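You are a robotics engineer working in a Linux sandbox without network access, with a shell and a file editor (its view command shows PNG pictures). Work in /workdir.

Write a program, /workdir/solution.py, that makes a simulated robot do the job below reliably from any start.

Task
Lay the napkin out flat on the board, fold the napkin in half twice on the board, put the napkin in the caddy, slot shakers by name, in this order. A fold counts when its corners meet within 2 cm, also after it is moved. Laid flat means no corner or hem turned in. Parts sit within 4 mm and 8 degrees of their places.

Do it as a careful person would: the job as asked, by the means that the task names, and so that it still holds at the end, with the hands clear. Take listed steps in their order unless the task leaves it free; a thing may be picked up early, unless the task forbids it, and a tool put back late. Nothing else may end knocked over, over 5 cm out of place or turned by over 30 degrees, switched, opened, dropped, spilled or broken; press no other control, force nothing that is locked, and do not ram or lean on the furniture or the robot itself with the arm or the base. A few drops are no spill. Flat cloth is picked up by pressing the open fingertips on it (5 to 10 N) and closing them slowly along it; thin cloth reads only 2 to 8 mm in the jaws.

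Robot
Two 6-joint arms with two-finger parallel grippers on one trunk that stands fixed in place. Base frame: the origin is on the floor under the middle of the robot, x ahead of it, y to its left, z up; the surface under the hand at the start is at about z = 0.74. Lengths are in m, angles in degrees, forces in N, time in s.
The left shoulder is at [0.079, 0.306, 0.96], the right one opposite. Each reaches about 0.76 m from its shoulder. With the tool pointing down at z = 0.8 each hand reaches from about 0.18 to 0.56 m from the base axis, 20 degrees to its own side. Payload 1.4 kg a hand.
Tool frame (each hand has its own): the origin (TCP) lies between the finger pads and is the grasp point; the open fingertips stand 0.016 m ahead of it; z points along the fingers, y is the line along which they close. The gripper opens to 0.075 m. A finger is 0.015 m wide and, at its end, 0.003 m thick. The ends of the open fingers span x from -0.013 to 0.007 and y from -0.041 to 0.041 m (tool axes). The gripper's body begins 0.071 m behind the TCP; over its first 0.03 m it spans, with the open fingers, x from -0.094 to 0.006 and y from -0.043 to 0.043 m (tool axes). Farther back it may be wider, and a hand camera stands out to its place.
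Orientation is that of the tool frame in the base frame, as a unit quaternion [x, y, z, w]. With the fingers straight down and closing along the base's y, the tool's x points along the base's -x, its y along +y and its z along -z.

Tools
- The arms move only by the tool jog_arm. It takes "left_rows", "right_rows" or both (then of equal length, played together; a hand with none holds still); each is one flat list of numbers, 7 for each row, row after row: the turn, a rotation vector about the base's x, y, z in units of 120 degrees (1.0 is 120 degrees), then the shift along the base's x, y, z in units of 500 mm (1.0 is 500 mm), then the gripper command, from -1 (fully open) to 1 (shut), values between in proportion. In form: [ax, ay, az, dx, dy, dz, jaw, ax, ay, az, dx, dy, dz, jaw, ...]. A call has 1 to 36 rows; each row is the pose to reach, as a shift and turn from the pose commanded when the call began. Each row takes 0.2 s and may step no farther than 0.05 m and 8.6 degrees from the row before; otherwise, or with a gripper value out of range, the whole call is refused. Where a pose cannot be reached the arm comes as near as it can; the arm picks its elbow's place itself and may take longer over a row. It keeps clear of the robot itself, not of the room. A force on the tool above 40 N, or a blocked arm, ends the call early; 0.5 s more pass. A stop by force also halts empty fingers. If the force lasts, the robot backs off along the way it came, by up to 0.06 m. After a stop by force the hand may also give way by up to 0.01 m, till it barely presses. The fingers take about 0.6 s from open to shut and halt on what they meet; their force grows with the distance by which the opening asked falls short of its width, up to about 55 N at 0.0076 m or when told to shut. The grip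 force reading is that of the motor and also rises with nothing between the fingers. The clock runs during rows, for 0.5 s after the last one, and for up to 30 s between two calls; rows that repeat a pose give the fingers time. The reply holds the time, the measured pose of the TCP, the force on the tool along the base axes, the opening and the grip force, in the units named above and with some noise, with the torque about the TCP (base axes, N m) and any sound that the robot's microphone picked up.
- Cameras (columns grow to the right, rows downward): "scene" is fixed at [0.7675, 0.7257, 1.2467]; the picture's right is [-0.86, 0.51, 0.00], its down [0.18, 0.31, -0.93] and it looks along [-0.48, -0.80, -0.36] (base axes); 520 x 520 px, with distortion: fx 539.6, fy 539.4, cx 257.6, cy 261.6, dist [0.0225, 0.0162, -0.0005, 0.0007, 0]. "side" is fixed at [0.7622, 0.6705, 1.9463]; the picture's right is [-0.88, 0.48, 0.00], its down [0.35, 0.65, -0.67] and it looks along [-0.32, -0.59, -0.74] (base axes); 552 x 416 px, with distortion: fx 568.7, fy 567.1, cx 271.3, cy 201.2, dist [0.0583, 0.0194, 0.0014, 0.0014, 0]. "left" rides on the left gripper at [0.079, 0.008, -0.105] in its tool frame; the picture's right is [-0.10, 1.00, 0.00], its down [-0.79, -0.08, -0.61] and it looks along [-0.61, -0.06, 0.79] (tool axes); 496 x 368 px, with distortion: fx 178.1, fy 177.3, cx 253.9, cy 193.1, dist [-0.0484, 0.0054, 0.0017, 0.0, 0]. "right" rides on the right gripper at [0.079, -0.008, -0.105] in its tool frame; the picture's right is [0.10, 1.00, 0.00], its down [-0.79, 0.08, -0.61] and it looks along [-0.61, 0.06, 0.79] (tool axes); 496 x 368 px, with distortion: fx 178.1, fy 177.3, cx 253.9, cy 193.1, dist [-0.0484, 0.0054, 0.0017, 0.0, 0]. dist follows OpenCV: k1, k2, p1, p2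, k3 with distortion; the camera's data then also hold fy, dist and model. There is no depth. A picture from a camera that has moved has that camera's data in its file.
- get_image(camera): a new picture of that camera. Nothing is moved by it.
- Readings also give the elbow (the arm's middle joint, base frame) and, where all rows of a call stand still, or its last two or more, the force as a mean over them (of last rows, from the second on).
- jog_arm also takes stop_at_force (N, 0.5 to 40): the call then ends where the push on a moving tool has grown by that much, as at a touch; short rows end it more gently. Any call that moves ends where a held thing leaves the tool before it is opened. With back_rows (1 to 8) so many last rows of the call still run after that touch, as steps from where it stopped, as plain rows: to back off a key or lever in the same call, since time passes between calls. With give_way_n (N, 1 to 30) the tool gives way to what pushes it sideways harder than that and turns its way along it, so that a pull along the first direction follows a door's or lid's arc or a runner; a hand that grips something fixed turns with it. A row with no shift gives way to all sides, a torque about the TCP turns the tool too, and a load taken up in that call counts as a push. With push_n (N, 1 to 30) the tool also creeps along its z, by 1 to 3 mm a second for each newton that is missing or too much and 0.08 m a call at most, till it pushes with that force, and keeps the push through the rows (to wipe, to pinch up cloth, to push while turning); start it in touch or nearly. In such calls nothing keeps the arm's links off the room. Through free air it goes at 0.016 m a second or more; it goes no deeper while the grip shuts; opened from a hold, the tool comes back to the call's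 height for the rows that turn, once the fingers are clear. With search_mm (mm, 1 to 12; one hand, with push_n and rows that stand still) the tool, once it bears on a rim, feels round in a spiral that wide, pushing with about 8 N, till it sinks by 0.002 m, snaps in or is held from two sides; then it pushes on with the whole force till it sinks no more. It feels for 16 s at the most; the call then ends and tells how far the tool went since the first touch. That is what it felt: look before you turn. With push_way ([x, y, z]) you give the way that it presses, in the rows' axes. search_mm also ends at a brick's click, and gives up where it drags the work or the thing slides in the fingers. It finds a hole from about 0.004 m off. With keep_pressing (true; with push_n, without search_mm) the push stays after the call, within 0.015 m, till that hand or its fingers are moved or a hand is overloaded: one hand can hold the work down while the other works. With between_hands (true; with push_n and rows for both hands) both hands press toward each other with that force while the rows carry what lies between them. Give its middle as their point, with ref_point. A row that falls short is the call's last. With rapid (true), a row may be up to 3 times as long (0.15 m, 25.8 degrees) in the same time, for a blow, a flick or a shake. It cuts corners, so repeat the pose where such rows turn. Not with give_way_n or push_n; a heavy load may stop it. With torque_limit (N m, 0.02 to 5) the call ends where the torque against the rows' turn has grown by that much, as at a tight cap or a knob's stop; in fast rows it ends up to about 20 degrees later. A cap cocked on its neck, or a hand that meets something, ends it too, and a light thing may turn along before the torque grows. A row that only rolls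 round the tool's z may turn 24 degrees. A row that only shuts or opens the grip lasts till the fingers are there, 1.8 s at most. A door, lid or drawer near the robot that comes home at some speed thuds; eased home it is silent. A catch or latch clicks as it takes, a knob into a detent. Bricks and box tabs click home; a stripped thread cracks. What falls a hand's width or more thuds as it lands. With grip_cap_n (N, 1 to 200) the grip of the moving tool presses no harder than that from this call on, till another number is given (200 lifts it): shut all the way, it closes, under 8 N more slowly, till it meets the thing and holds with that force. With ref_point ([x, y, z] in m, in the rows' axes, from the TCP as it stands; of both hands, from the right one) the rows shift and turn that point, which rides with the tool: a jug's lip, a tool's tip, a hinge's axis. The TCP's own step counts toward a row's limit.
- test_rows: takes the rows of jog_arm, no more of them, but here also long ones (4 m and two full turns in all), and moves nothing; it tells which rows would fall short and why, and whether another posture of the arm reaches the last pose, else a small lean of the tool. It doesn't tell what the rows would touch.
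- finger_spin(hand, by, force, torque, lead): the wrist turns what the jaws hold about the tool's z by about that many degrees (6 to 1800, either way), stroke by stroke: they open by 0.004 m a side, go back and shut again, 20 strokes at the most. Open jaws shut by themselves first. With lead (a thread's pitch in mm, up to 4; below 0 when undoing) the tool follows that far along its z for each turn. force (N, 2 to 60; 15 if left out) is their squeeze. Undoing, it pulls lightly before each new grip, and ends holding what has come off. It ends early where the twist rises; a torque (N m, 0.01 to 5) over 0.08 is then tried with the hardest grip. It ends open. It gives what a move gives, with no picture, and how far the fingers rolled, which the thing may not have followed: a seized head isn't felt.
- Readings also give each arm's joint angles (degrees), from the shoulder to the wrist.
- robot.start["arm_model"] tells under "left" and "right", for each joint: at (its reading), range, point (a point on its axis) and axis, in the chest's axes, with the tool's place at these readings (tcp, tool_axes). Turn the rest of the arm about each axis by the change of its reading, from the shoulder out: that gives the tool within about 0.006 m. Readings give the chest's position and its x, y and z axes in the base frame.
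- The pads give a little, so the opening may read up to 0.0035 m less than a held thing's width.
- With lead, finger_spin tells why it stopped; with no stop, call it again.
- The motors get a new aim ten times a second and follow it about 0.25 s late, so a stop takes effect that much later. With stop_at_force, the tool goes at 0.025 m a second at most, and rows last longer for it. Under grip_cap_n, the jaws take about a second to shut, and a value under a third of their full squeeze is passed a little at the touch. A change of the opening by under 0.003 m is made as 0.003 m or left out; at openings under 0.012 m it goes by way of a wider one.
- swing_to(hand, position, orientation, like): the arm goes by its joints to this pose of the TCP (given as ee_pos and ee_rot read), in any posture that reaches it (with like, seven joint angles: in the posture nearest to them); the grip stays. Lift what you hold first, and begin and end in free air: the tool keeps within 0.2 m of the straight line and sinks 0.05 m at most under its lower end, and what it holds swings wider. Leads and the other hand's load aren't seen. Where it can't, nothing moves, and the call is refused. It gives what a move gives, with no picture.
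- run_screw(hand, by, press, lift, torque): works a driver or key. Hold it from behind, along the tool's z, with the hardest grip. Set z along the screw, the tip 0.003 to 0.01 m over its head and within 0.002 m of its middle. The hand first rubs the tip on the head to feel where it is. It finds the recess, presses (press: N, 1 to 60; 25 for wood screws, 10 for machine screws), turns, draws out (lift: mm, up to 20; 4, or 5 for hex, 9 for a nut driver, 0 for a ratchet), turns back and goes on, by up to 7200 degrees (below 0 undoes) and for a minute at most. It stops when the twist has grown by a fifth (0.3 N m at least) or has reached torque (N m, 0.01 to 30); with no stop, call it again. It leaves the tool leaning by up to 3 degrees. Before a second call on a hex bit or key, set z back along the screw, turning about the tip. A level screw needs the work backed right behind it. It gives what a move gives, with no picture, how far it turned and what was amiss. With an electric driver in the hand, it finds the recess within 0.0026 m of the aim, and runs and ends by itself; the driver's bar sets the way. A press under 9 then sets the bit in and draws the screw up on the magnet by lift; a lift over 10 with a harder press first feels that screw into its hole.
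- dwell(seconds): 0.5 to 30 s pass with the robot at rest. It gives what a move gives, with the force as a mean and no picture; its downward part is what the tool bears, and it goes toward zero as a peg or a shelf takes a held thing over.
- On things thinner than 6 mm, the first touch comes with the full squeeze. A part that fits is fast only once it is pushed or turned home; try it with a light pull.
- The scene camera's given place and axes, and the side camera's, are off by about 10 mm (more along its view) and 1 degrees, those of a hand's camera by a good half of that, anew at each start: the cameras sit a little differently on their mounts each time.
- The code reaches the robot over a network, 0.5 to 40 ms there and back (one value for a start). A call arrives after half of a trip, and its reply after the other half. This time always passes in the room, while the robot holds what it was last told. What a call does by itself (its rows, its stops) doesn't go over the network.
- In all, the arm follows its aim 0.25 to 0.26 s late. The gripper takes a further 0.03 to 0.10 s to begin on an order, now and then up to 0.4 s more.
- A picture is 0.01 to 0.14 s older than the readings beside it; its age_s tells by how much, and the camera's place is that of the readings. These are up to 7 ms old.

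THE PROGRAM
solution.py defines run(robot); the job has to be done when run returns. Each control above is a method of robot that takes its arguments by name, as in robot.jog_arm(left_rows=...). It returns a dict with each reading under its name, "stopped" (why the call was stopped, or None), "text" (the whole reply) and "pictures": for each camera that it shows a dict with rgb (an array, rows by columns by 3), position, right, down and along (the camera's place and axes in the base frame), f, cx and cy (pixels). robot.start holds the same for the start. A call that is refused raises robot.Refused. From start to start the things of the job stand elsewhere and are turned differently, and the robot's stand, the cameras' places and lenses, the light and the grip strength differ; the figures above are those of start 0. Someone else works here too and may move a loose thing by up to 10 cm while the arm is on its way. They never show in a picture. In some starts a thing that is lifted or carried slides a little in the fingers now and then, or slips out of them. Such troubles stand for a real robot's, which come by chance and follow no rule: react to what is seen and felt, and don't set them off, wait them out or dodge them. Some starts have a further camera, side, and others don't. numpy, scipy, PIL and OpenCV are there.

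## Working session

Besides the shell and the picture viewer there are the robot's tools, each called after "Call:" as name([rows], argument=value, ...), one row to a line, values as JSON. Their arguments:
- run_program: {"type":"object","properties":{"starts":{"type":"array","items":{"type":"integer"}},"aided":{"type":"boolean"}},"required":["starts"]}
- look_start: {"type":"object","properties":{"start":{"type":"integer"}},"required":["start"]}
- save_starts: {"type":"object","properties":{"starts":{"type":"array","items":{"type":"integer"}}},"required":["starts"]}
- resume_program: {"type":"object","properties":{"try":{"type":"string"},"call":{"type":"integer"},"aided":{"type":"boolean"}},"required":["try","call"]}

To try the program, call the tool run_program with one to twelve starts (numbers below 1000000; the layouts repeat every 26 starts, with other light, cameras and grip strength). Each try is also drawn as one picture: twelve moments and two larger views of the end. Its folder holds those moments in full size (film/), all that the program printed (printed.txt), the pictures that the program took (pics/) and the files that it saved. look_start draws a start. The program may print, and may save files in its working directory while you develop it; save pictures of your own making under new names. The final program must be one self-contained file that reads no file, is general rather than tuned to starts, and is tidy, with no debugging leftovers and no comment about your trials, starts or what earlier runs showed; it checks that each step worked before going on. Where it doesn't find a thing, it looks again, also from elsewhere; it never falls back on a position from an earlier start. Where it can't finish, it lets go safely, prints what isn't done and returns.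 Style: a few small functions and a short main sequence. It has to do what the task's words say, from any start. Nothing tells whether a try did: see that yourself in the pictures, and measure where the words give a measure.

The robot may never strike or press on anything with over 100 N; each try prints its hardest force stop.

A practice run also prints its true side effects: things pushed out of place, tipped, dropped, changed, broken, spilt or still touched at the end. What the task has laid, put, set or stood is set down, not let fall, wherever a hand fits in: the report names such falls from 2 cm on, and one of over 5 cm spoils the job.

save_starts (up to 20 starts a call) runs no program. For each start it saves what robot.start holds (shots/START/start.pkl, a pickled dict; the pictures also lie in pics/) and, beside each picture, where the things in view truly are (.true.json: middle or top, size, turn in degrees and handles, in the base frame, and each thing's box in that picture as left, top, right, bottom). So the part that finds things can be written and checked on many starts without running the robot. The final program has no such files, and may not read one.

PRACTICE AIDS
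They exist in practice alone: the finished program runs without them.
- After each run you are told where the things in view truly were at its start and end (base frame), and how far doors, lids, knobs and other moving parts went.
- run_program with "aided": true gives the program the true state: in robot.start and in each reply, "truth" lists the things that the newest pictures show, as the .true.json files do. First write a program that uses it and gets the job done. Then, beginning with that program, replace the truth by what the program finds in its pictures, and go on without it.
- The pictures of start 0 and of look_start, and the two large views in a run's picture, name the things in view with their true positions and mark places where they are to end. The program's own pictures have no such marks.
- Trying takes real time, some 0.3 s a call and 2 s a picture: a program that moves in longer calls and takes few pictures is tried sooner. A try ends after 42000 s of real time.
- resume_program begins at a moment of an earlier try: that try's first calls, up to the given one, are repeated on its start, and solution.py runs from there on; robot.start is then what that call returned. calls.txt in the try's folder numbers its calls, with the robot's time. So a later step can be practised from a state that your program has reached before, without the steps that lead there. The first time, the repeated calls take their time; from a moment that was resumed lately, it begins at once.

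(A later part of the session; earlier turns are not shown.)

```bash
cd /workdir; cat parts/60_cloth.py parts/62_folds.py
```

```text
# ---------------------------------------------------------------- handling the napkin

SOFT_CORNERS = np.array([0, 0.012, 0, 0.01])       # the weave lets two opposite corners tuck under more easily
LIGHT_GRIP = 1.5                                   # lets the cloth run through the jaws


def pressing(newtons):
    return {"push_n": newtons, "push_way": [0, 0, -1]}


class Pinch:
    """Two places for the open fingertips; `share` is how much of the way between them the first finger goes."""

    def __init__(self, first, second, facing, share=0.5):
        self.hold = 0.0
        self.middle, self.across = (first + second) / 2, unit((second - first) * [1, 1, 0])
        self.bite, self.slope = np.linalg.norm(second - first), np.arcsin(unit(second - first)[2])
        self.heading = facing + wrap(heading_of(self.across) + 90 - facing, 180)
        self.drift = (share - 0.5) * self.across

    def pose(self, rig, hand):
        """The most upright pose for this pinch that the arm reaches."""
        slide = 0.00025 * direction(self.heading)           # how far pressed fingers slide for each degree of tilt
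        poses = [leaned(tool_pose(self.middle - more * slide, self.heading, more), self.slope * np.cross(self.across, UP))
                 for more in range(0, 48, 3)]
        return next((T for T in poses if rig.reaches(hand, T) and rig.reaches(hand, shifted(T, 0.04 * UP))),
                    rig.eased(hand, poses[0]))

    def rows(self, openings):
        """Rows in which the jaws go through these openings while the fingers keep to their shares."""
        return [(np.r_[self.drift * (openings[0] - opening), 0, 0, 0], opening) for opening in openings[1:]]


def hem_pinch(hem, outward, depth, facing, slope=0.004):
    """One finger holds the cloth down; the other, on the bare board, pushes all layers of the hem up to it."""
    return Pinch(hem - depth * outward + slope * UP, hem + 0.012 * outward, facing, share=0)


def pleat(corner, inward, facing, inset, bite):
    """Both fingers, on the bare board beside a corner, push its two hems together."""
    middle, across = corner + inset * inward, np.cross(inward, UP)
    return Pinch(middle - bite / 2 * across, middle + bite / 2 * across, facing)


def level(rig, hands, rows=10):
    """Presses the open fingertips down and rocks each hand toward its finger that bears nothing yet."""
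    rig.grip({hand: rig.openings[hand] for hand in hands}, rows=rows, **pressing(9))
    axes = {hand: rig.read_pose(hand)[:3, 0] for hand in hands}
    gains, before = np.ones(len(axes)), 0
    for _ in range(7):
        torques = np.array([axis @ rig.reading[hand + "_torque"] for hand, axis in axes.items()])
        rocked(rig, axes)
        if np.abs(torques).max() < 0.05:
            break
        gains, before = np.where(torques * before < 0, 0.6, 1) * gains, torques
        rocks = gains * np.clip(0.11 * torques, -0.022, 0.022)
        rig.jog({hand: [(np.r_[0, 0, 0, rock * axes[hand]], rig.openings[hand])] * 2 for hand, rock in zip(axes, rocks)}, **pressing(9))


def pick_up(rig, pinches, height=0.024):
    """Presses the fingertips on the cloth and closes them; returns whether every hand holds some."""
    board = board_top(rig)
    poses = {hand: pinch.pose(rig, hand) for hand, pinch in pinches.items()}
    rig.openings.update({hand: pinch.bite for hand, pinch in pinches.items()})
    if rig.travel({hand: shifted(T, 0.05 * UP) for hand, T in poses.items()}):
        return False
    views = [rig.look(hand) for hand in pinches]
    above = {hand: shifted(board_top(rig) @ np.linalg.inv(board) @ T, 0.013 * UP) for hand, T in poses.items()}
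    if rig.go(above, 0.1):
        return False
    rig.settle(above)
    level(rig, pinches)
    steps = np.r_[np.linspace(1, 0, int(max(pinch.bite for pinch in pinches.values()) / 0.0042) + 1), 0, 0, 0]
    if rig.jog({hand: pinch.rows(pinch.hold + (pinch.bite - pinch.hold) * steps) for hand, pinch in pinches.items()}, **pressing(7)):
        rig.grip({hand: pinch.hold for hand, pinch in pinches.items()}, rows=3)
    rig.jog({hand: [(np.r_[0.01 * k * UP, 0, 0, 0], pinch.hold) for k in (1, 2)] for hand, pinch in pinches.items()})
    rig.rise(pinches, BOARD_Z + height, 0.05)
    rig.busy |= set(pinches)
    return holds_cloth(rig, pinches)


def holds_cloth(rig, hands):
    return all(max(0.0006, rig.openings[hand] + 0.00015) < rig.gap(hand) < 0.0075 for hand in hands)


def slip_off(rig, hand, tips):
    """Eases the grip and draws the fingertips through these points, so that the held corner runs out of the jaws flat."""
    T, tip = rig.tool(hand), rig.tip(hand)
    if LIGHT_GRIP: rig.grip({hand: rig.openings[hand]}, rows=3, grip_cap_n=LIGHT_GRIP)
    slipping(rig, hand, [shifted(T, point - tip) for point in tips])
    rig.grip({hand: 0.02}, rows=2, grip_cap_n=200)


def let_go(rig, pinches, height=CLEAR_Z):
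    """Brings what the hands still hold down to the board, opens the jaws the way they closed and lifts them away."""
    high = [hand for hand in pinches if holds_cloth(rig, [hand]) and rig.tip(hand)[2] > BOARD_Z + 0.045]
    if high:
        rig.go({hand: shifted(rig.tool(hand), onto_board(rig, rig.tip(hand), 0.03) + 0.012 * UP - rig.tip(hand)) for hand in high}, 0.1)
    shut = {hand: pinch for hand, pinch in pinches.items() if rig.openings[hand] < 0.005}
    if shut:
        rig.jog({hand: pinch.rows(np.r_[0, np.linspace(0.013, pinch.bite, 5), pinch.bite]) for hand, pinch in shut.items()})
    rig.rise(pinches, height, 0.1)
    rig.busy -= set(pinches)


def onto_board(rig, point, margin):
    """The nearest point of the board's top that keeps this margin to its edges."""
    board, play = board_top(rig), BOARD_SIZE[:2] / 2 - margin
    return apply(board, [*np.clip(apply(np.linalg.inv(board), at_height(point, BOARD_Z))[:2], -play, play), 0])


def all_on_board(rig, points, margin):
    return all(np.linalg.norm(onto_board(rig, point, margin) - point) < 1e-4 for point in points)


def place_on_board(rig, size, wished):
    """The frame of the place nearest to `wished` where a cloth of this size lies well on the board."""
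    return pose(onto_board(rig, wished, np.divide(size, 2) + 0.016), board_top(rig)[:3, :3])


def stroke(rig, start, *legs, turning=0):
    """Presses the shut fingertips on the cloth and slides it along legs of one or more points; returns where they ended."""
    points = np.vstack([start, *legs])
    hand = min(HANDS, key=lambda hand: max(rig.distance(hand, point) for point in points))
    far = max(points, key=lambda point: rig.distance(hand, point))
    heading = 0 if rig.distance(hand, far) < 0.58 else rig.bearing(hand, far) - 90 * side_of(hand)
    if turning:
        heading = rig.bearing(hand, points.mean(0)) - turning / 2
    above = {hand: shifted(rig.eased(hand, tool_pose(far + 0.015 * UP, heading)), start - far)}
    rig.openings[hand] = 0.0
    if not rig.travel(above):
        rig.settle(above, 0.002)
        rig.grip({hand: 0.0}, rows=8, **pressing(5))
        for leg in map(np.atleast_2d, legs):
            rolls = np.radians(np.linspace(0, -turning, len(leg) + 1)[1:])
            path = [shifted(rig.tool(hand), (point - rig.tip(hand)) * [1, 1, 0]) @ pose(0, turn(roll * UP)) for point, roll in zip(leg, rolls)]
            if rig.go({hand: path}, 0.06, **pressing(3)) or \
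                    rig.go({hand: shifted(rig.tool(hand), (leg[-1] - rig.tip(hand)) * [0.7, 0.7, 0])}, 0.06, **pressing(3)):
                break
    end = rig.tip(hand)
    rig.rise([hand], BOARD_Z + 0.03, 0.08)
    return end


def draw_corners_out(rig, napkin):
    """Draws each corner that needs it to its place on the board, the farthest first; returns the napkin as it then lies."""
    waiting = np.ones(4)
    for _ in range(4):
        place = place_on_board(rig, NAPKIN_SIDE + 0.01, (0.42, 0))
        local = apply(np.linalg.inv(place), napkin.corners) * CORNER_SIGNS
        missing = waiting * np.linalg.norm(np.maximum(NAPKIN_SIDE / 2 - local[:, :2], 0), axis=1)
        k = missing.argmax()
        if missing[k] < 0.009:
            break
        start = onto_board(rig, napkin.corners[k] + 0.016 * napkin.inward(k), 0.008)
        stroke(rig, start, apply(place, CORNER_SIGNS[k] * (NAPKIN_SIDE / 2 - 0.01)))
        napkin, waiting[k] = see_napkin(rig), 0
    return napkin


def unroll_corner(rig, napkin, k, tries):
    """Slides a corner out over the board's edge, if there is room, and inward, so that what is tucked under there rolls out."""
    hems = [napkin.corners[(k + step) % 4] - napkin.corners[k] for step in (1, -1)]
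    hems = [board_top(rig)[:3, :3] @ direction(90 * round(heading_of(hem) / 90)) for hem in hems]
    which = np.argmax(napkin.shortfalls()[[k, k - 1]] + 0.012 * np.array([1 - tries % 2, tries % 2]))
    inward, start = hems[which], napkin.corners[k] + 0.052 * hems[which] + 0.035 * hems[1 - which]
    edge = onto_board(rig, start - 0.3 * inward, 0.009); log("unroll", k, which, mm(napkin.shortfalls()), mm(edge))
    if inward[1] < 0.5 and edge[0] > 0.2 and rig.distance(rig.nearer(edge), edge) < 0.57:
        stroke(rig, start, edge, edge + 0.1 * inward)
    else:
        stroke(rig, start, start + 0.09 * inward)


def lay_flat(rig):
    """Spreads the napkin by its corners till it lies flat; returns it as it lies."""
    napkin, unrolled = see_napkin(rig), np.zeros(4)
    for attempt in range(10):
        napkin = draw_corners_out(rig, napkin)
        if napkin.is_flat() and all_on_board(rig, napkin.corners, 0.006):
            return napkin
        if napkin.area > 0.8 or attempt > 1:
            k = np.argmax(napkin.flaws() + SOFT_CORNERS - 0.015 * (unrolled // 2))
            unroll_corner(rig, napkin, k, unrolled[k])
            napkin, unrolled[k] = see_napkin(rig), unrolled[k] + 1
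    raise Unfinished("the napkin does not lie flat")


# ---------------------------------------------------------------- folding

HEM_X = 0.255                                      # a hem nearer to the robot than this is hard to pinch
# The way of the held hem, ahead and up from where it is to end: the cloth hangs free, then its lower half is laid down.
HANGING = np.array([-0.09, 0, 0.335])
LANDING = np.array([[-0.065, 0, 0.3], [0.005, 0, 0.255], [0.07, 0, 0.195], [0.145, 0, 0.125]])
TURNED_BACK = np.array([0.1, 0, 0.1])
LOWERING = np.array([[[0.07, 0, 0.082], [0.038, 0, 0.058]], [[0.015, 0, 0.03], [0, 0, 0.012]]])
STRIP, SQUARE = (NAPKIN_SIDE / 2, NAPKIN_SIDE), (NAPKIN_SIDE / 2, NAPKIN_SIDE / 2)
TRAIL = 0.137                                      # a sliding cloth swings round a point this far behind the fingertips
SWUNG = -65                                        # where the closed corner is to point, for the way to the caddy
FLIP_HEIGHT = 0.115
FLIP_SPAN = 0.138                                  # between the fingertips that hold an end of the doubled napkin
FLIP_AIM = (0.02, -0.018)                          # where the near fingertips come down, from the corner below them
FLIP_REACH = 0.66                                  # how far from its base a leaning hand can still hold a corner


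def push_away(rig, napkin):
    """Slides the flat napkin till both hands have room at its near hem, clear of the shakers; returns it as it lies."""
    for _ in range(3):
        short = HEM_X - napkin.corners[1:3, 0].min()
        if short < 0.01:
            break
        step = np.array([short + 0.01, board_top(rig)[1, 3] + 0.142 - napkin.corners[1, 1], 0])
        start = onto_board(rig, napkin.side_middle(3) - 0.07 * AHEAD, short + 0.03)
        stroke(rig, start, start + step)
        napkin = see_napkin(rig)
    return napkin


def hem_frame(left, right):
    """The frame at the middle of a near hem, from its corners."""
    return pose((left + right) / 2, yawed(heading_of(left - right) - 90))


def grips_at(rig, frame, tips):
    """The hands as they are turned now, in the axes of this frame, with their fingertips at these points of it."""
    turns = {hand: frame[:3, :3].T @ rig.tool(hand)[:3, :3] for hand in tips}
    return {hand: pose(tips[hand] - R @ TIP, R) for hand, R in turns.items()}


def paths_through(stations):
    """The hands' paths through stations, each a frame and the two hands' poses in it."""
    return {hand: [frame @ grips[hand] for frame, grips in stations] for hand in HANDS}


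def move_hem(rig, stations, speed, taut=None):
    if rig.go(paths_through(stations), speed, taut) or not holds_cloth(rig, HANDS):
        raise Unfinished("the napkin was lost while it was being folded")


def lower_half(rig, hands):
    """That part of the held napkin which lies on the board."""
    below = napkin_on_board(rig, [rig.look(hand) for hand in hands])
    if below is None:
        raise Unfinished("the lower half of the napkin is not to be seen")
    return below


def lower_hem(rig):
    below = lower_half(rig, HANDS)
    return hem_frame(below.farthest(direction(135)), below.farthest(direction(-135)))


def drape(rig, grips):
    """Lets the held napkin hang and lays its lower half well on the board; returns the frame of that half's hem."""
    middle = board_top(rig)[:3, 3]
    wished = at_height([max(middle[0] - 0.129, 0.345), middle[1] - 0.01], BOARD_Z)
    place, way_up = wished.copy(), []
    for _ in range(3):
        move_hem(rig, [(pose(place + step), grips) for step in (*way_up, HANGING, *LANDING, TURNED_BACK)], 0.1, LEFT)
        hem = lower_hem(rig)
        astray = hem[1, 3] - wished[1]
        log("astray", round(astray * 1000))
        if abs(astray) < 0.028:
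            break
        place[1], way_up = place[1] - astray, [np.array([0.08, 0, 0.17]), np.array([0.01, 0, 0.26])]
    return hem


def first_fold(rig, napkin, depth, least_gap):
    """Lifts the flat napkin by its near corners and lays it down doubled; returns whether it stayed in the hands."""
    left, right = napkin.corners[1:3]
    hem = hem_frame(left, right)
    # The weave gives differently at the two corners: the left is pushed in along its diagonal, the right pleated.
    pinches = {"left": hem_pinch(left, hem[:3, :3] @ direction(135), depth, 45, 0),
               "right": pleat(right, hem[:3, :3] @ direction(45), 45, 0.012, 0.045)}
    pinches["left"].hold = HOLDS[0]
    try:
        if not pick_up(rig, pinches) or min(map(rig.gap, HANDS)) < least_gap:
            return False
        grips = grips_at(rig, hem, {"left": [0.66 * depth, 0.161 - 0.7 * depth, 0], "right": [0.0045, -0.148, 0]})
        move_hem(rig, [(hem @ pose([0.04, 0, 0.17]), grips)], 0.1)
        hem = drape(rig, grips)
        grips["left"] = shifted(grips["left"], -0.008 * LEFT)
        move_hem(rig, [(hem @ pose(step), grips) for step in LOWERING[0]], 0.06, LEFT)
        hem = lower_hem(rig)
        move_hem(rig, [(hem @ pose(step), grips) for step in LOWERING[1]], 0.06)
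        rig.settle({hand: hem @ pose(LOWERING[1, 1]) @ T for hand, T in grips.items()}, 0.002, tries=1); probe("placed")
        slip_off(rig, "left", apply(hem, [[0.004, 0.15, 0.014], [0.004, 0.19, 0.014]]))
    except Unfinished as trouble:
        log("TROUBLE", trouble); probe("lost")
        return False
    finally:
        let_go(rig, pinches)
    return True


def fold_once(rig):
    """Lays the napkin flat and folds it in half, open toward the robot; returns it as it lies."""
    for attempt, depth in enumerate((0.027, 0.028, 0.029, 0.031, 0.027, 0.034)):
        if first_fold(rig, push_away(rig, lay_flat(rig)), depth, 0.00135 if attempt < 2 else 0):
            TAG[0] = "strip"
            strip = see_napkin(rig, STRIP); result(rig, "strip")
            if strip.misfit(*STRIP) < 2:
                return strip
    raise Unfinished("the napkin is not folded in half")


class Flip:
    """Turning one end of the doubled napkin over onto the other like a page; `side` is 1 to the left, -1 to the right."""

    def __init__(self, rig, strip, side):
        self.rig, self.side, self.pinches = rig, side, {}
        self.near, self.far = HANDS[::self.side]
        self.corners = strip.corners[[1, 0] if self.side < 0 else [2, 3]]
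        self.yaw = hem_frame(strip.corners[:2].mean(0), strip.corners[2:].mean(0))[:3, :3]

    def step(self, ahead, along, up):
        return np.array([ahead, self.side * along, up])

    def near_grip(self, turned, lean, toward=25):
        """The near hand about its fingertips; it turns so that the held corner ends up pointing outward."""
        upright = tool_pose(np.zeros(3), self.side * (90 * turned - 45))
        return leaned(upright, np.radians(lean) * np.cross(direction(-self.side * toward), UP))

    def move(self, steps, far_tip, speed, taut=None):
        """Takes the held end through steps of (frame, share of the near hand's turn, of the far one's)."""
        for lean in (32, 39, 46):
            stations = [(frame, {self.near: self.near_grip(near_turned, lean),
                                 self.far: tool_pose(far_tip, self.side * (45 - 75 * far_turned))})
                        for frame, near_turned, far_turned in steps]
            if self.rig.have_room(paths_through(stations), taut):
                break
            log("no room at", lean)
        move_hem(self.rig, stations, speed, taut)

    def take_open_corner(self, depth):
        """Pinches the open corner and lifts it a little; returns whether both layers came along."""
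        rig, hand, outward = self.rig, self.near, self.yaw @ unit(self.step(-1, -1, 0))
        self.pinches[hand] = hem_pinch(self.corners[0], outward, depth, -45 * self.side, 0.002)
        self.pinches[hand].hold = HOLDS[1]
        if not pick_up(rig, self.pinches, 0.012):
            return False
        low, spot = rig.tool(hand), at_height(rig.tip(hand), BOARD_Z); probe("heldA")
        raised = {hand: shifted(low, spot + 0.05 * UP - 0.03 * outward - rig.tip(hand))}
        rig.go(raised, 0.08); TAG[0] = "peek"
        rig.settle(raised, 0.01, tries=2)
        seen = napkin_on_board(rig, [rig.look(hand)])
        both = seen is not None and (seen.farthest(outward) - spot) @ outward < -0.006; both = peeked(rig, hand, seen, spot, outward, both)
        rig.go({hand: pose(spot + 0.012 * UP, self.yaw) @ self.near_grip(0, 32) if both else low}, 0.1)
        return both and holds_cloth(rig, [hand])

    def take_closed_corner(self):
        """Takes the other corner of that end; returns whether it is held."""
        rig, hand, outward = self.rig, self.far, self.yaw @ unit(self.step(1, -1, 0))
        for depth in (0.027, 0.031, 0.035):
            rig.travel({hand: shifted(hem_pinch(self.corners[1], outward, depth, 45 * self.side).pose(rig, hand), 0.07 * UP)})
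            seen = napkin_on_board(rig, [rig.look(hand)])
            if seen and np.linalg.norm(seen.farthest(outward) - self.corners[1]) < 0.045:
                self.corners[1] = seen.farthest(outward)
            pinch = {hand: hem_pinch(self.corners[1], outward, depth, 45 * self.side, 0.002)}
            if pick_up(rig, pinch, 0.012):
                self.pinches.update(pinch)
                return True
            let_go(rig, pinch)
        return False

    def pull(self, start):
        """How far the cloth has to be drawn back for the far hand to reach the end of the flip."""
        def fits(pull):
            fold = apply(start, pull + self.step(-0.055, 0.07, 0))
            return not pull.any() or fold[0] > 0.255 and all_on_board(self.rig, [fold], 0.005)

        def overreach(pull):
            end = apply(start, pull + self.step(FLIP_SPAN, 0.215, 0))
            return max(self.rig.distance(self.far, end) - FLIP_REACH, 0) + 0.1 * np.linalg.norm(pull)

        pulls = (self.step(-x, -y, 0) for x in np.arange(0, 0.061, 0.01) for y in np.arange(0, 0.121, 0.01))
        return min(filter(fits, pulls), key=overreach)

    def lift(self):
        """Lifts the held end, with the hem between the hands taut, till it has just tipped toward the other end."""
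        start = pose(at_height(self.rig.tip(self.near), BOARD_Z), self.yaw)
        lead, pull = self.side * apply(np.linalg.inv(start), self.rig.tip(self.far))[1], self.pull(start); log("span", mm(apply(np.linalg.inv(start), self.rig.tip(self.far))), "pull", mm(pull))
        steps = [(0.035 * UP, 0, 0), (0.075 * UP, 0.45, 0), (pull + FLIP_HEIGHT * UP, 1, 0), (pull + self.step(0, 0.06, FLIP_HEIGHT), 1, 0.3)]
        self.move([(start @ pose(step), *turned) for step, *turned in steps],
                  self.step(FLIP_SPAN, np.clip(lead - 0.012, -0.03, 0), 0.005), 0.1)

    def lower_end(self):
        """The frame at the open corner of the end that lies on the board."""
        below = lower_half(self.rig, [self.near])
        corner, closed = (below.farthest(self.yaw @ self.step(x, 1, 0)) for x in (-1, 1))
        hem = below.outline[np.abs(np.linalg.norm(below.outline - corner, axis=1) - 0.06) < 0.04]
        hem = hem[np.abs((hem - corner) @ unit(closed - corner)) < 0.02]
        yaws = [heading_of(closed - corner)] + ([heading_of(fit_line(hem)) + 90] if len(hem) > 30 else []); log("end yaws", np.round(wrap(np.array(yaws), 180)))
        return pose(corner, yawed(np.clip(np.mean(wrap(np.array(yaws), 180)), -20, 20)))

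    def aim(self, end, short, height):
        """The frame of the near fingertips, this short of their place over the lower end and this high."""
        return end @ pose(self.step(FLIP_AIM[0], FLIP_AIM[1] - short, height))

    def seen_again(self, end):
        """The frame of the lower end, moved to where its corner is now."""
        corner = lower_half(self.rig, [self.near]).farthest(end[:3, :3] @ self.step(-1, 1, 0)); log("lower", mm(end[:3, 3] - board_top(self.rig)[:3, 3]), mm(corner - end[:3, 3]))
        return pose(corner, end[:3, :3]) if np.linalg.norm(corner - end[:3, 3]) < 0.04 else end

    def lay_over(self):
        """Carries the held end over to the other one; returns the frame of that."""
        span = np.linalg.norm(self.rig.tip(self.far) - self.rig.tip(self.near))
        end = self.lower_end()
        steps = ((0.1, FLIP_HEIGHT, 0.7), (0.07, 0.097, 1), (0.04, 0.065, 1))
        self.move([(self.aim(end, short, height), 1, turned) for short, height, turned in steps], FLIP_SPAN * AHEAD, 0.1, end[:3, 0]); probe("mid")
        end, far_tip = self.seen_again(end), ((span + NAPKIN_SIDE / 2) / 2 - FLIP_AIM[0]) * AHEAD; log("far tip", mm(far_tip), round(span, 3))
        self.move([(self.aim(end, *step), 1, 1) for step in ((0.015, 0.04), (0, 0.02))], far_tip, 0.07)
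        end = self.seen_again(end)
        self.move([(self.aim(end, 0, 0.018), 1, 1)], far_tip, 0.07); probe("low")
        return end

    def set_open_corner(self, end):
        """The near hand draws the hem out straight till its corner drops on the one below, and leaves."""
        slip_off(self.rig, self.near, apply(end, [self.step(0.006, -0.002, 0.016), self.step(-0.035, -0.002, 0.016)]))
        self.rig.rise([self.near], BOARD_Z + 0.05); probe("freeA"); snap2("freeA", self.near)

    def free_closed_corner(self):
        """The far hand brushes its corner out and leaves."""
        rig, hand = self.rig, self.far
        rig.grip({hand: 0.03}, rows=4)
        height = BOARD_Z + 0.015 * (1 + abs(rig.tool(hand)[2, 1]))
        rig.go({hand: shifted(rig.tool(hand), self.step(0.01, 0.02, height - rig.tip(hand)[2]))}, 0.08)


def second_fold(rig, strip, side, depth):
    """Folds the doubled napkin over; returns whether it stayed in the hands."""
    flip = Flip(rig, strip, side)
    if not all_on_board(rig, flip.corners, 0.015):
        step = max((onto_board(rig, corner, 0.032) - corner for corner in flip.corners), key=np.linalg.norm)
        start = strip.middle + unit(step) * [0.045, 0.09, 0]
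        stroke(rig, start, start + step); log("slid", mm(step))
        return False
    try:
        if not flip.take_open_corner(depth) or not flip.take_closed_corner():
            return False
        probe("heldE")
        flip.lift(); probe("top2"); snap2("top2", flip.near)
        flip.set_open_corner(flip.lay_over())
        flip.free_closed_corner()
    except Unfinished as trouble:
        log("TROUBLE", trouble); probe("lost")
        return False
    finally:
        let_go(rig, flip.pinches)
    return True


def fold_again(rig, strip, side):
    """Folds the doubled napkin in half once more; returns it as it lies."""
    for depth in (0.03, 0.033, 0.03, 0.036, 0.033, 0.04):
        shape = SQUARE if second_fold(rig, strip, side, depth) else STRIP; TAG[0] = "square" if shape == SQUARE else "again"
        strip = see_napkin(rig, shape); result(rig, TAG[0])
        if strip.misfit(*SQUARE) < 1.5:
            return strip
        if strip.misfit(*STRIP) > 2:
            break
    raise Unfinished("the napkin is not folded twice")


# ---------------------------------------------------------------- putting the napkin away

def in_compartment(rig, points, margin):
    local = apply(np.linalg.inv(compartment(rig)), points)
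    return (np.abs(local[..., :2]) < COMPARTMENT_SIZE / 2 - margin).all()


def swing_round(rig, napkin, closed):
    """Slides the folded napkin by its closed corner away from the caddy's rim and round; returns where that corner went."""
    start = napkin.farthest(direction(closed)) - 0.028 * direction(closed)
    pivot = start - TRAIL * direction(closed)
    end = pivot + TRAIL * direction(SWUNG)
    pivot = pivot + max((onto_board(rig, end, 0.06) - end)[1], 0) * (LEFT + 0.5 * AHEAD)
    arc = [onto_board(rig, pivot + TRAIL * direction(heading), 0.03) for heading in np.linspace(closed, SWUNG, 8)]
    return stroke(rig, start, arc, turning=SWUNG - closed)


def draw_into_caddy(rig, napkin, closed):
    """Takes the folded napkin by its closed corner and draws it low over the rim into the caddy."""
    inside, outward = compartment(rig), direction(closed)
    corner = napkin.farthest(outward)
    hand = min(HANDS, key=lambda hand: max(rig.distance(hand, corner), rig.distance(hand, inside[:3, 3])))
    pinches = {hand: hem_pinch(corner, outward, 0.04, 0, 0.002)}
    try:
        if pick_up(rig, pinches, 0.022):
            probe("heldC")
            tip = rig.tip(hand)
            way = direction(heading_of(inside[:3, 3] - tip))
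            end, R = inside[:3, 3] + 0.083 * way, yawed(wrap(heading_of(way) - closed)) @ rig.tool(hand)[:3, :3]
            path = [at_height(tip + share * (end - tip), z) for share, z in ((0.15, 0.795), (0.8, 0.795), (1, 0.762))]
            rig.go({hand: [pose(point - R @ TIP, R) for point in path]}, 0.07); probe("carried")
            rig.grip({hand: 0.026}, rows=4)
    finally:
        let_go(rig, pinches)


def put_in_caddy(rig, napkin, side):
    """Brings the folded napkin into the caddy with its closed corner ahead, which keeps its layers together."""
    closed = napkin.yaw - 45 * side
    for _ in range(7):
        closed += wrap(napkin.yaw + 45 - closed, 90); log("closed", round(closed), "truly", closed_truly(rig))
        corner = napkin.farthest(direction(closed))
        spot, inside = corner - 0.028 * direction(closed), at_height(compartment(rig)[:3, 3], BOARD_Z)
        if in_compartment(rig, spot, 0.02) or in_compartment(rig, napkin.middle, 0.03):
            start = napkin.middle if in_compartment(rig, napkin.middle, 0.03) else spot
            stroke(rig, start, inside + 0.9 * (start - napkin.middle))
        elif closed > -28:
            end = swing_round(rig, napkin, closed); TAG[0] = "swivelled"
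            napkin = see_napkin(rig); result(rig, "swivelled")
            closed = heading_of(end - napkin.middle)
            continue
        elif not all_on_board(rig, [corner], 0.016):
            stroke(rig, napkin.middle, napkin.middle + onto_board(rig, corner, 0.03) - corner)
            napkin = see_napkin(rig)
            continue
        else:
            draw_into_caddy(rig, napkin, closed)
        napkin = see_napkin_at_caddy(rig); result(rig, "caddy")
        if in_compartment(rig, napkin.outline, -0.012):
            return
    raise Unfinished("the napkin is not in the caddy")
```

```bash
cd /workdir; ls runs/121_start3250 | head -50; head -c 3000 runs/121_start3250/printed.txt; cat tmp/rep.py
```

```text
calls.pkl
calls.txt
cp017.pkl
cp031.pkl
cp045.pkl
cp057.pkl
cp071.pkl
cp087.pkl
cp099.pkl
cp111.pkl
cp125.pkl
cp137.pkl
cp151.pkl
cp165.pkl
cp176.pkl
cp190.pkl
cp204.pkl
film
film.png
k017_start.pkl
k031_draw_corner.pkl
k045_draw_corner.pkl
k057_draw_corner.pkl
k071_draw_corner.pkl
k087_unroll_corn.pkl
k099_draw_corner.pkl
k111_draw_corner.pkl
k125_draw_corner.pkl
k137_draw_corner.pkl
k151_unroll_corn.pkl
k165_draw_corner.pkl
k176_draw_corner.pkl
k190_draw_corner.pkl
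k204_draw_corner.pkl
log.txt
pics
printed.txt
s017_start.png
s031_draw_corner.png
s045_draw_corner.png
s057_draw_corner.png
s071_draw_corner.png
s087_unroll_corn.png
s099_draw_corner.png
s111_draw_corner.png
s125_draw_corner.png
s137_draw_corner.png
s151_unroll_corn.png
s165_draw_corner.png
s176_draw_corner.png
import sys,glob,cv2,numpy as np,re
# usage: rep.py run 'logregex' 'pat,pat' width rows_per_start(last n pictures) [starts]
run,rx,pats,w=sys.argv[1],sys.argv[2],sys.argv[3],int(sys.argv[4]); per=int(sys.argv[5]) if len(sys.argv)>5 else 1
ds=sorted((d for r in run.split(',') for d in glob.glob('/workdir/runs/%s_*'%r)),key=lambda d:(d.split('/')[-1][:3],int(d.split('start')[-1])))
if len(sys.argv)>6: ds=[d for d in ds if d.split('start')[-1] in sys.argv[6].split(',')]
rows=[]
for d in ds:
    s=d.split('start')[-1]
    if rx:
        for l in open(d+'/log.txt'):
            if re.search(rx,l): print(s,re.sub(r', ',',',l.rstrip().split('] ',1)[-1])[:210])
    ims=[]
    for p in pats.split(',') if pats else []:
        fs=sorted(glob.glob(d+'/s[0-9]*_'+p+'.png')); im=cv2.imread(fs[-1]) if fs else np.zeros((w,w,3),np.uint8)
        im=cv2.resize(im,(w,w),interpolation=cv2.INTER_AREA); cv2.putText(im,s+' '+p,(3,12),0,0.42,(0,255,255),1); ims.append(im)
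    if ims: rows.append(np.hstack(ims))
if rows:
    while len(rows)%per: rows.append(rows[0]*0)
    cv2.imwrite('/workdir/tmp/m.png',np.vstack([np.hstack(rows[i:i+per]) for i in range(0,len(rows),per)]))
```

```bash
cd /workdir; python3 tmp/rep.py 121 'V \{|clock|side|  slip|#eased|#slip|#freeA|#low|#placed|=s|=a|=c|far tip|TROUBLE|UNFIN|in caddy|Error' '' 100 1 | cut -c1-200
```

```text
3250 V {'LIGHT_GRIP': 1.5,'HOLDS': (0,0)}
3250 clock 20:04:10 1
3250 side -1
3250 or time.time() > WALL[0]: raise TimeoutError("cap")
3250 TimeoutError: cap
3250 = 400
3250 or time.time() > WALL[0]: raise TimeoutError("cap")
3250 TimeoutError: cap
3251 V {'LIGHT_GRIP': 3,'HOLDS': (0,0)}
3251 clock 20:03:26 1
3251 side -1
3251 = 400
3251 or time.time() > WALL[0]: raise TimeoutError("cap")
3251 TimeoutError: cap
3252 V {'LIGHT_GRIP': 0,'HOLDS': (0.0015,0.0018)}
3252 clock 20:03:27 1
3252 side 1
3252 TROUBLE the napkin was lost while it was being folded
3252 = 400
3252 or time.time() > WALL[0]: raise TimeoutError("cap")
3252 TimeoutError: cap
3253 V {'LIGHT_GRIP': 2,'HOLDS': (0.001,0.001)}
3253 clock 20:04:13 1
3253 side -1
3253 #placed [[-151,-188,1],[-153,131,1],[-132,88,1],[-144,-180,14]] tips [[-131,104,13],[-140,-176,13]] [0.0016,0.0023]
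3253   slip 0.0016 25.6 [1.7,-1.0,-0.7] [-1.8,0.4,0.3]
3253 #eased [[-151,-188,1],[-153,131,1],[-132,88,1],[-144,-180,14]] tips [[-131,104,13],[-139,-176,13]] [0.0016,0.0023]
3253   slip 0.0016 25.9 [1.1,-4.5,-0.3] [-0.8,1.5,0.8]
3253 #slip0 [[-152,-187,1],[-157,132,1],[-143,94,2],[-144,-177,14]] tips [[-144,112,15],[-140,-174,13]] [0.0016,0.0023]
3253   slip 0.0016 26.4 [-1.8,-2.3,-0.3] [1.8,4.4,0.0]
3253 #slip1 [[-151,-183,1],[-157,137,1],[-141,108,5],[-143,-165,13]] tips [[-143,128,16],[-139,-163,12]] [0.0016,0.0023]
3253   slip 0.0016 27.0 [1.3,-8.6,-0.7] [-0.5,6.1,0.4]
3253 #slip2 [[-148,-178,1],[-156,144,1],[-139,124,6],[-141,-154,11]] tips [[-141,145,16],[-138,-151,11]] [0.0016,0.0023]
3253 =strip [[-150,-183,1],[-161,136,1],[-180,98,1],[-141,-182,2]] pairs [[-9,-1,-1],[19,38,0]] spread 319 open 0.51 top 15
3253 clock 20:38:36 24
3253 =again [[-150,-180,1],[-153,133,9],[-183,105,1],[-141,-179,2]] pairs [[-9,-1,-1],[30,28,8]] spread 313 open 0.51 top 14
3253 =again [[-135,-177,1],[-140,131,10],[-170,102,1],[-126,-176,2]] pairs [[-9,-1,-1],[30,29,9]] spread 307 open 0.51 top 14
3253 clock 20:46:20 29
3253 or time.time() > WALL[0]: raise TimeoutError("cap")
3253 TimeoutError: cap
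3253     try: n = fold_again(rig,n,side)
3253 = "square" if shape == SQUARE else "again"
3253 or time.time() > WALL[0]: raise TimeoutError("cap")
3253 TimeoutError: cap
3256 V {'LIGHT_GRIP': 1.5,'HOLDS': (0,0)}
3256 clock 20:03:30 1
3256 side -1
3256 #placed [[-159,-176,1],[-151,142,1],[-133,110,25],[-147,-170,6]] tips [[-135,116,13],[-143,-167,13]] [0.0014,0.0017]
3256   slip 0.0017 5.7 [-0.4,1.5,-0.9] [2.1,0.7,-0.7]
3256 #eased [[-159,-176,1],[-151,142,1],[-132,110,26],[-147,-170,6]] tips [[-134,116,14],[-143,-167,13]] [0.0017,0.0017]
3256   slip 0.0017 6.3 [2.1,-2.4,0.9] [1.7,0.2,0.6]
3256 #slip0 [[-159,-176,1],[-151,142,1],[-146,120,22],[-147,-170,6]] tips [[-146,127,11],[-143,-167,13]] [0.0017,0.0017]
3256   slip 0.0017 6.1 [1.8,-3.9,0.4] [1.3,0.4,-1.3]
3256 #slip1 [[-158,-174,1],[-151,144,1],[-146,130,27],[-148,-164,5]] tips [[-146,138,15],[-144,-162,12]] [0.0017,0.0017]
3256   slip 0.002 6.2 [0.8,-5.8,-0.6] [1.4,4.1,-0.8]
3256 #slip2 [[-156,-164,1],[-155,154,1],[-144,148,31],[-146,-151,4]] tips [[-145,157,19],[-142,-150,11]] [0.002,0.0017]
3256 =strip [[-158,-166,1],[-156,151,1],[-173,129,6],[-141,-167,1]] pairs [[-17,1,0],[17,22,-5]] spread 318 open 0.51 top 14
3256 clock 20:22:42 16
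3256 far tip [118,0,0] 0.118
3256 #low [[-148,-81,1],[-115,-72,20],[-138,-68,26],[-137,-87,1]] tips [[-9,-73,8],[-120,-65,20]] [0.0022,0.002]
3256   slip 0.002 33.3 [0.1,-4.0,4.5] [-1.3,3.1,-1.5]
3256 #eased [[-148,-81,1],[-115,-72,20],[-138,-69,26],[-137,-87,1]] tips [[-9,-72,9],[-120,-65,20]] [0.0022,0.002]
3256   slip 0.002 33.7 [4.9,-1.0,0.2] [-2.8,0.7,-1.0]
3256 #slip0 [[-159,-84,1],[-130,-82,15],[-153,-78,19],[-148,-91,2]] tips [[-19,-82,10],[-135,-75,15]] [0.0022,0.002]
3256   slip 0.002 33.9 [7.7,-1.5,-2.5] [-2.8,1.1,-1.1]
3256 #slip1 [[-169,-85,1],[-144,-85,21],[-167,-82,25],[-159,-93,1]] tips [[-28,-87,10],[-149,-78,20]] [0.0022,0.002]
3256   slip 0.002 33.1 [7.9,-1.9,-0.2] [-10.3,4.9,0.7]
3256 #slip2 [[-182,-80,1],[-160,-82,21],[-182,-79,24],[-173,-88,1]] tips [[-41,-88,7],[-166,-74,20]] [0.002,0.002]
3256 #freeA [[-178,-89,1],[-112,-87,12],[-143,-105,16],[-167,-97,1]] tips [[-5,-82,17],[-227,-72,47]] [0.002,0.0199]
3256 =square [[-178,-89,1],[-111,-92,13],[-129,-163,1],[-167,-97,1]] pairs [[-11,8,0],[18,71,12]] spread 89 open 0.28 top 34
3256 clock 20:43:30 26
3257 V {'LIGHT_GRIP': 3,'HOLDS': (0,0)}
3257 clock 20:04:14 1
3257 side -1
3257 #placed [[-54,-175,1],[-71,141,1],[-49,118,20],[-48,-166,26]] tips [[-52,118,13],[-44,-163,13]] [0.0019,0.0019]
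3257   slip 0.0021 5.9 [-0.3,0.7,1.2] [1.3,0.5,-1.0]
3257 #eased [[-54,-175,1],[-71,142,1],[-51,118,19],[-48,-166,26]] tips [[-53,119,13],[-44,-163,13]] [0.0021,0.0019]
3257   slip 0.0022 6.5 [3.9,-4.7,-1.8] [3.3,3.3,-1.4]
3257 #slip0 [[-54,-175,1],[-72,142,1],[-59,125,19],[-48,-161,26]] tips [[-61,128,14],[-44,-159,13]] [0.0022,0.0019]
3257   slip 0.0025 6.3 [1.9,-4.4,0.4] [1.9,4.0,-0.1]
3257 #slip1 [[-53,-173,1],[-73,143,1],[-61,137,22],[-49,-153,25]] tips [[-64,140,15],[-45,-151,12]] [0.0025,0.0019]
3257   slip 0.003 6.4 [-0.3,-6.6,1.3] [-0.2,6.5,-0.9]
3257 #slip2 [[-52,-167,1],[-75,149,1],[-60,156,25],[-48,-140,24]] tips [[-62,162,18],[-44,-137,11]] [0.003,0.0019]
3257 =strip [[-55,-171,1],[-76,145,1],[-100,121,1],[-40,-169,20]] pairs [[-15,-2,-19],[24,24,0]] spread 316 open 0.52 top 20
3257 clock 20:25:57 17
3257 =again [[-55,-169,1],[-78,145,1],[-103,122,3],[-49,-164,18]] pairs [[-6,-5,-17],[25,23,-2]] spread 314 open 0.52 top 18
3257 =again [[-57,-165,1],[-80,149,1],[-103,125,1],[-52,-161,18]] pairs [[-5,-4,-17],[23,24,0]] spread 314 open 0.52 top 18
3257 =again [[-60,-160,1],[-87,153,1],[-95,120,1],[-56,-155,18]] pairs [[-4,-5,-17],[8,33,0]] spread 314 open 0.53 top 18
3257 =again [[-66,-141,1],[-68,161,1],[-98,136,1],[-65,-134,16]] pairs [[-1,-7,-15],[30,25,0]] spread 302 open 0.52 top 16
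3257 =again [[-68,-163,1],[-67,144,1],[-98,125,1],[-67,-156,15]] pairs [[-1,-7,-14],[31,19,0]] spread 307 open 0.52 top 17
3257 clock 20:46:14 28
3257     try: n = fold_again(rig,n,side)
3257 = "square" if shape == SQUARE else "again"
3257 or time.time() > WALL[0]: raise TimeoutError("cap")
3257 TimeoutError: cap
3259 V {'LIGHT_GRIP': 2,'HOLDS': (0.001,0.001)}
3259 clock 20:04:10 1
3259 side 1
3259 = 400
3259 or time.time() > WALL[0]: raise TimeoutError("cap")
3259 TimeoutError: cap
3261 V {'LIGHT_GRIP': 0,'HOLDS': (0.0015,0.0018)}
3261 clock 20:04:11 1
3261 side -1
3261 #placed [[-159,-190,1],[-161,130,1],[-138,107,10],[-146,-178,13]] tips [[-141,107,11],[-146,-175,13]] [0.0019,0.0016]
3261   slip 0.0019 14.5 [4.0,-2.7,-0.5] [2.2,0.3,0.1]
3261 #eased [[-159,-190,1],[-161,130,1],[-138,107,10],[-146,-178,13]] tips [[-141,107,11],[-146,-175,13]] [0.0019,0.0016]
3261   slip 0.0019 14.5 [2.7,-3.1,-1.1] [1.1,1.0,0.0]
3261 #slip0 [[-158,-190,1],[-161,130,1],[-148,113,15],[-147,-176,13]] tips [[-151,115,16],[-146,-173,13]] [0.0019,0.0016]
3261   slip 0.0019 14.8 [3.1,-6.0,-1.4] [1.7,2.9,0.7]
3261 #slip1 [[-157,-186,1],[-164,134,1],[-151,125,16],[-147,-168,12]] tips [[-154,128,16],[-146,-166,12]] [0.0019,0.0016]
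3261   slip 0.0016 53.6 [2.9,-9.1,-1.6] [0.4,6.5,-0.3]
3261 #slip2 [[-155,-180,1],[-170,140,1],[-148,143,18],[-147,-154,11]] tips [[-151,147,18],[-147,-153,11]] [0.0016,0.0016]
3261 =strip [[-157,-183,1],[-172,137,1],[-185,115,0],[-147,-180,2]] pairs [[-10,-3,-1],[13,22,1]] spread 320 open 0.51 top 14
3261 clock 20:38:26 24
3261 =again [[-147,-178,1],[-160,132,1],[-173,110,1],[-137,-175,2]] pairs [[-10,-3,-1],[13,22,0]] spread 310 open 0.51 top 13
3261 =again [[-145,-180,1],[-152,124,4],[-174,114,9],[-134,-176,2]] pairs [[-11,-4,-1],[22,10,-5]] spread 304 open 0.5 top 13
3261 =again [[-132,-175,1],[-139,122,8],[-158,111,2],[-122,-172,2]] pairs [[-10,-3,-1],[19,11,6]] spread 297 open 0.5 top 13
3261 clock 20:46:13 29
3261 or time.time() > WALL[0]: raise TimeoutError("cap")
3261 TimeoutError: cap
3261     try: n = fold_again(rig,n,side)
3261 = "square" if shape == SQUARE else "again"
3261 or time.time() > WALL[0]: raise TimeoutError("cap")
3261 TimeoutError: cap
3264 V {'LIGHT_GRIP': 1.5,'HOLDS': (0,0)}
3264 clock 20:04:13 1
3264 side 1
3264 #placed [[-108,-177,1],[-86,142,1],[-70,115,10],[-95,-173,22]] tips [[-70,118,12],[-87,-166,13]] [0.0017,0.0017]
3264   slip 0.002 5.8 [0.4,0.3,0.5] [1.4,1.9,-1.3]
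3264 #eased [[-108,-177,1],[-86,142,1],[-70,115,9],[-95,-173,22]] tips [[-70,117,12],[-87,-166,13]] [0.002,0.0017]
3264   slip 0.002 5.8 [1.9,-1.5,-1.8] [2.2,2.1,-1.2]
3264 #slip0 [[-108,-176,1],[-87,142,1],[-84,125,9],[-94,-170,21]] tips [[-84,127,12],[-86,-163,13]] [0.002,0.0017]
3264   slip 0.0022 5.8 [-2.6,-4.3,1.3] [2.1,2.3,-0.8]
3264 #slip1 [[-106,-171,1],[-91,148,1],[-87,140,12],[-95,-161,20]] tips [[-87,143,14],[-86,-156,12]] [0.0022,0.0017]
3264   slip 0.0022 5.8 [2.0,-3.9,-0.2] [0.6,4.3,-0.4]
3264 #slip2 [[-102,-157,1],[-95,162,1],[-87,160,13],[-93,-146,22]] tips [[-86,164,15],[-83,-141,15]] [0.0022,0.0017]
3264 = 400
3264 or time.time() > WALL[0]: raise TimeoutError("cap")
3264 TimeoutError: cap
3269 V {'LIGHT_GRIP': 3,'HOLDS': (0,0)}
3269 clock 20:03:29 1
3269 side -1
3269 #placed [[-138,-197,1],[-149,122,1],[-121,101,22],[-123,-186,27]] tips [[-127,98,14],[-120,-183,12]] [0.0017,0.002]
3269   slip 0.0017 7.1 [0.8,-0.8,0.7] [2.4,0.8,-0.3]
3269 #eased [[-139,-197,1],[-146,123,1],[-123,102,21],[-123,-186,27]] tips [[-129,100,12],[-121,-183,13]] [0.0017,0.002]
3269   slip 0.002 7.3 [1.8,-2.6,-0.2] [2.5,1.3,-0.3]
3269 #slip0 [[-139,-196,1],[-149,125,1],[-132,109,23],[-122,-185,26]] tips [[-138,108,15],[-120,-182,12]] [0.002,0.002]
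3269   slip 0.002 6.3 [2.1,-4.0,-1.4] [1.7,3.2,-0.4]
3269 #slip1 [[-138,-191,1],[-154,126,1],[-133,123,23],[-121,-175,26]] tips [[-140,123,15],[-118,-174,13]] [0.002,0.002]
3269   slip 0.0023 4.1 [2.2,-6.3,-0.6] [-0.4,5.9,-0.7]
3269 #slip2 [[-135,-187,1],[-154,131,1],[-136,143,24],[-120,-163,25]] tips [[-142,145,15],[-117,-162,11]] [0.0023,0.002]
3269 =strip [[-139,-189,1],[-154,130,1],[-168,111,7],[-121,-189,9]] pairs [[-18,0,-8],[14,19,-6]] spread 320 open 0.51 top 14
3269 clock 20:30:48 21
3269 far tip [118,0,0] 0.117
3269 clock 20:45:32 25
3269 or time.time() > WALL[0]: raise TimeoutError("cap")
3269 TimeoutError: cap
3269     try: n = fold_again(rig,n,side)
3269 = "square" if shape == SQUARE else "again"
3269 or time.time() > WALL[0]: raise TimeoutError("cap")
3269 TimeoutError: cap
3272 V {'LIGHT_GRIP': 2,'HOLDS': (0.001,0.001)}
3272 clock 20:03:29 1
3272 side -1
3272 #placed [[-168,-180,1],[-137,138,1],[-124,111,9],[-144,-172,27]] tips [[-126,111,11],[-141,-171,12]] [0.002,0.0017]
3272   slip 0.0021 4.7 [2.5,-2.2,-0.5] [1.8,0.8,-0.2]
3272 #eased [[-168,-180,1],[-137,138,1],[-124,110,10],[-144,-172,27]] tips [[-125,111,12],[-141,-171,12]] [0.0021,0.0017]
3272   slip 0.0022 5.7 [3.0,-2.5,0.4] [1.2,0.1,-0.1]
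3272 #slip0 [[-168,-179,1],[-138,139,1],[-134,117,13],[-144,-171,26]] tips [[-135,120,15],[-141,-169,12]] [0.0022,0.0017]
3272   slip 0.0029 5.8 [0.7,-4.9,0.1] [0.8,2.0,-0.6]
3272 #slip1 [[-166,-174,1],[-141,145,1],[-136,130,15],[-145,-163,25]] tips [[-138,134,17],[-142,-163,11]] [0.0029,0.0017]
3272   slip 0.0029 3.6 [1.1,-6.1,-1.2] [0.3,4.6,0.2]
3272 #slip2 [[-165,-166,1],[-143,150,1],[-132,149,26],[-142,-155,24]] tips [[-132,155,16],[-140,-154,10]] [0.0029,0.0017]
3272 =strip [[-167,-171,1],[-143,148,1],[-166,123,1],[-143,-176,15]] pairs [[-24,5,-14],[23,25,0]] spread 324 open 0.51 top 15
3272 clock 20:28:43 20
3272 far tip [115,0,0] 0.11
3272 #low [[-157,-104,1],[-127,-87,27],[-151,-79,30],[-137,-117,10]] tips [[-20,-101,9],[-123,-87,21]] [0.0021,0.0016]
3272   slip 0.0022 4.4 [3.2,-5.4,3.6] [0.1,4.7,-0.3]
3272 #eased [[-157,-104,1],[-127,-87,26],[-151,-76,27],[-137,-117,10]] tips [[-20,-101,9],[-123,-87,21]] [0.0021,0.0022]
3272   slip 0.0022 4.1 [5.7,-7.4,2.5] [0.5,4.4,-0.5]
3272 #slip0 [[-159,-104,1],[-129,-88,27],[-153,-77,28],[-139,-117,10]] tips [[-23,-102,10],[-125,-88,21]] [0.0021,0.0022]
3272   slip 0.0022 4.4 [5.4,-7.3,3.2] [-0.1,4.4,-1.1]
3272 #slip1 [[-159,-104,1],[-129,-88,27],[-153,-77,28],[-139,-117,10]] tips [[-23,-102,10],[-125,-88,21]] [0.0021,0.0022]
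3272   slip 0.0022 4.3 [4.8,-6.4,4.0] [0.4,4.6,0.1]
3272 #slip2 [[-159,-104,1],[-129,-88,27],[-153,-77,28],[-139,-117,10]] tips [[-23,-102,10],[-125,-88,21]] [0.0021,0.0022]
3272 clock 20:45:30 28
3272     im = SPY[0].get_image(camera=cam)["pictures"][cam]
3272 or time.time() > WALL[0]: raise TimeoutError("cap")
3272 TimeoutError: cap
3272     try: n = fold_again(rig,n,side)
3272 = "square" if shape == SQUARE else "again"
3272 or time.time() > WALL[0]: raise TimeoutError("cap")
3272 TimeoutError: cap
3273 V {'LIGHT_GRIP': 0,'HOLDS': (0.0015,0.0018)}
3273 clock 20:03:29 1
3273 side -1
3273 TROUBLE the napkin was lost while it was being folded
3273 = 400
3273 or time.time() > WALL[0]: raise TimeoutError("cap")
3273 TimeoutError: cap
```

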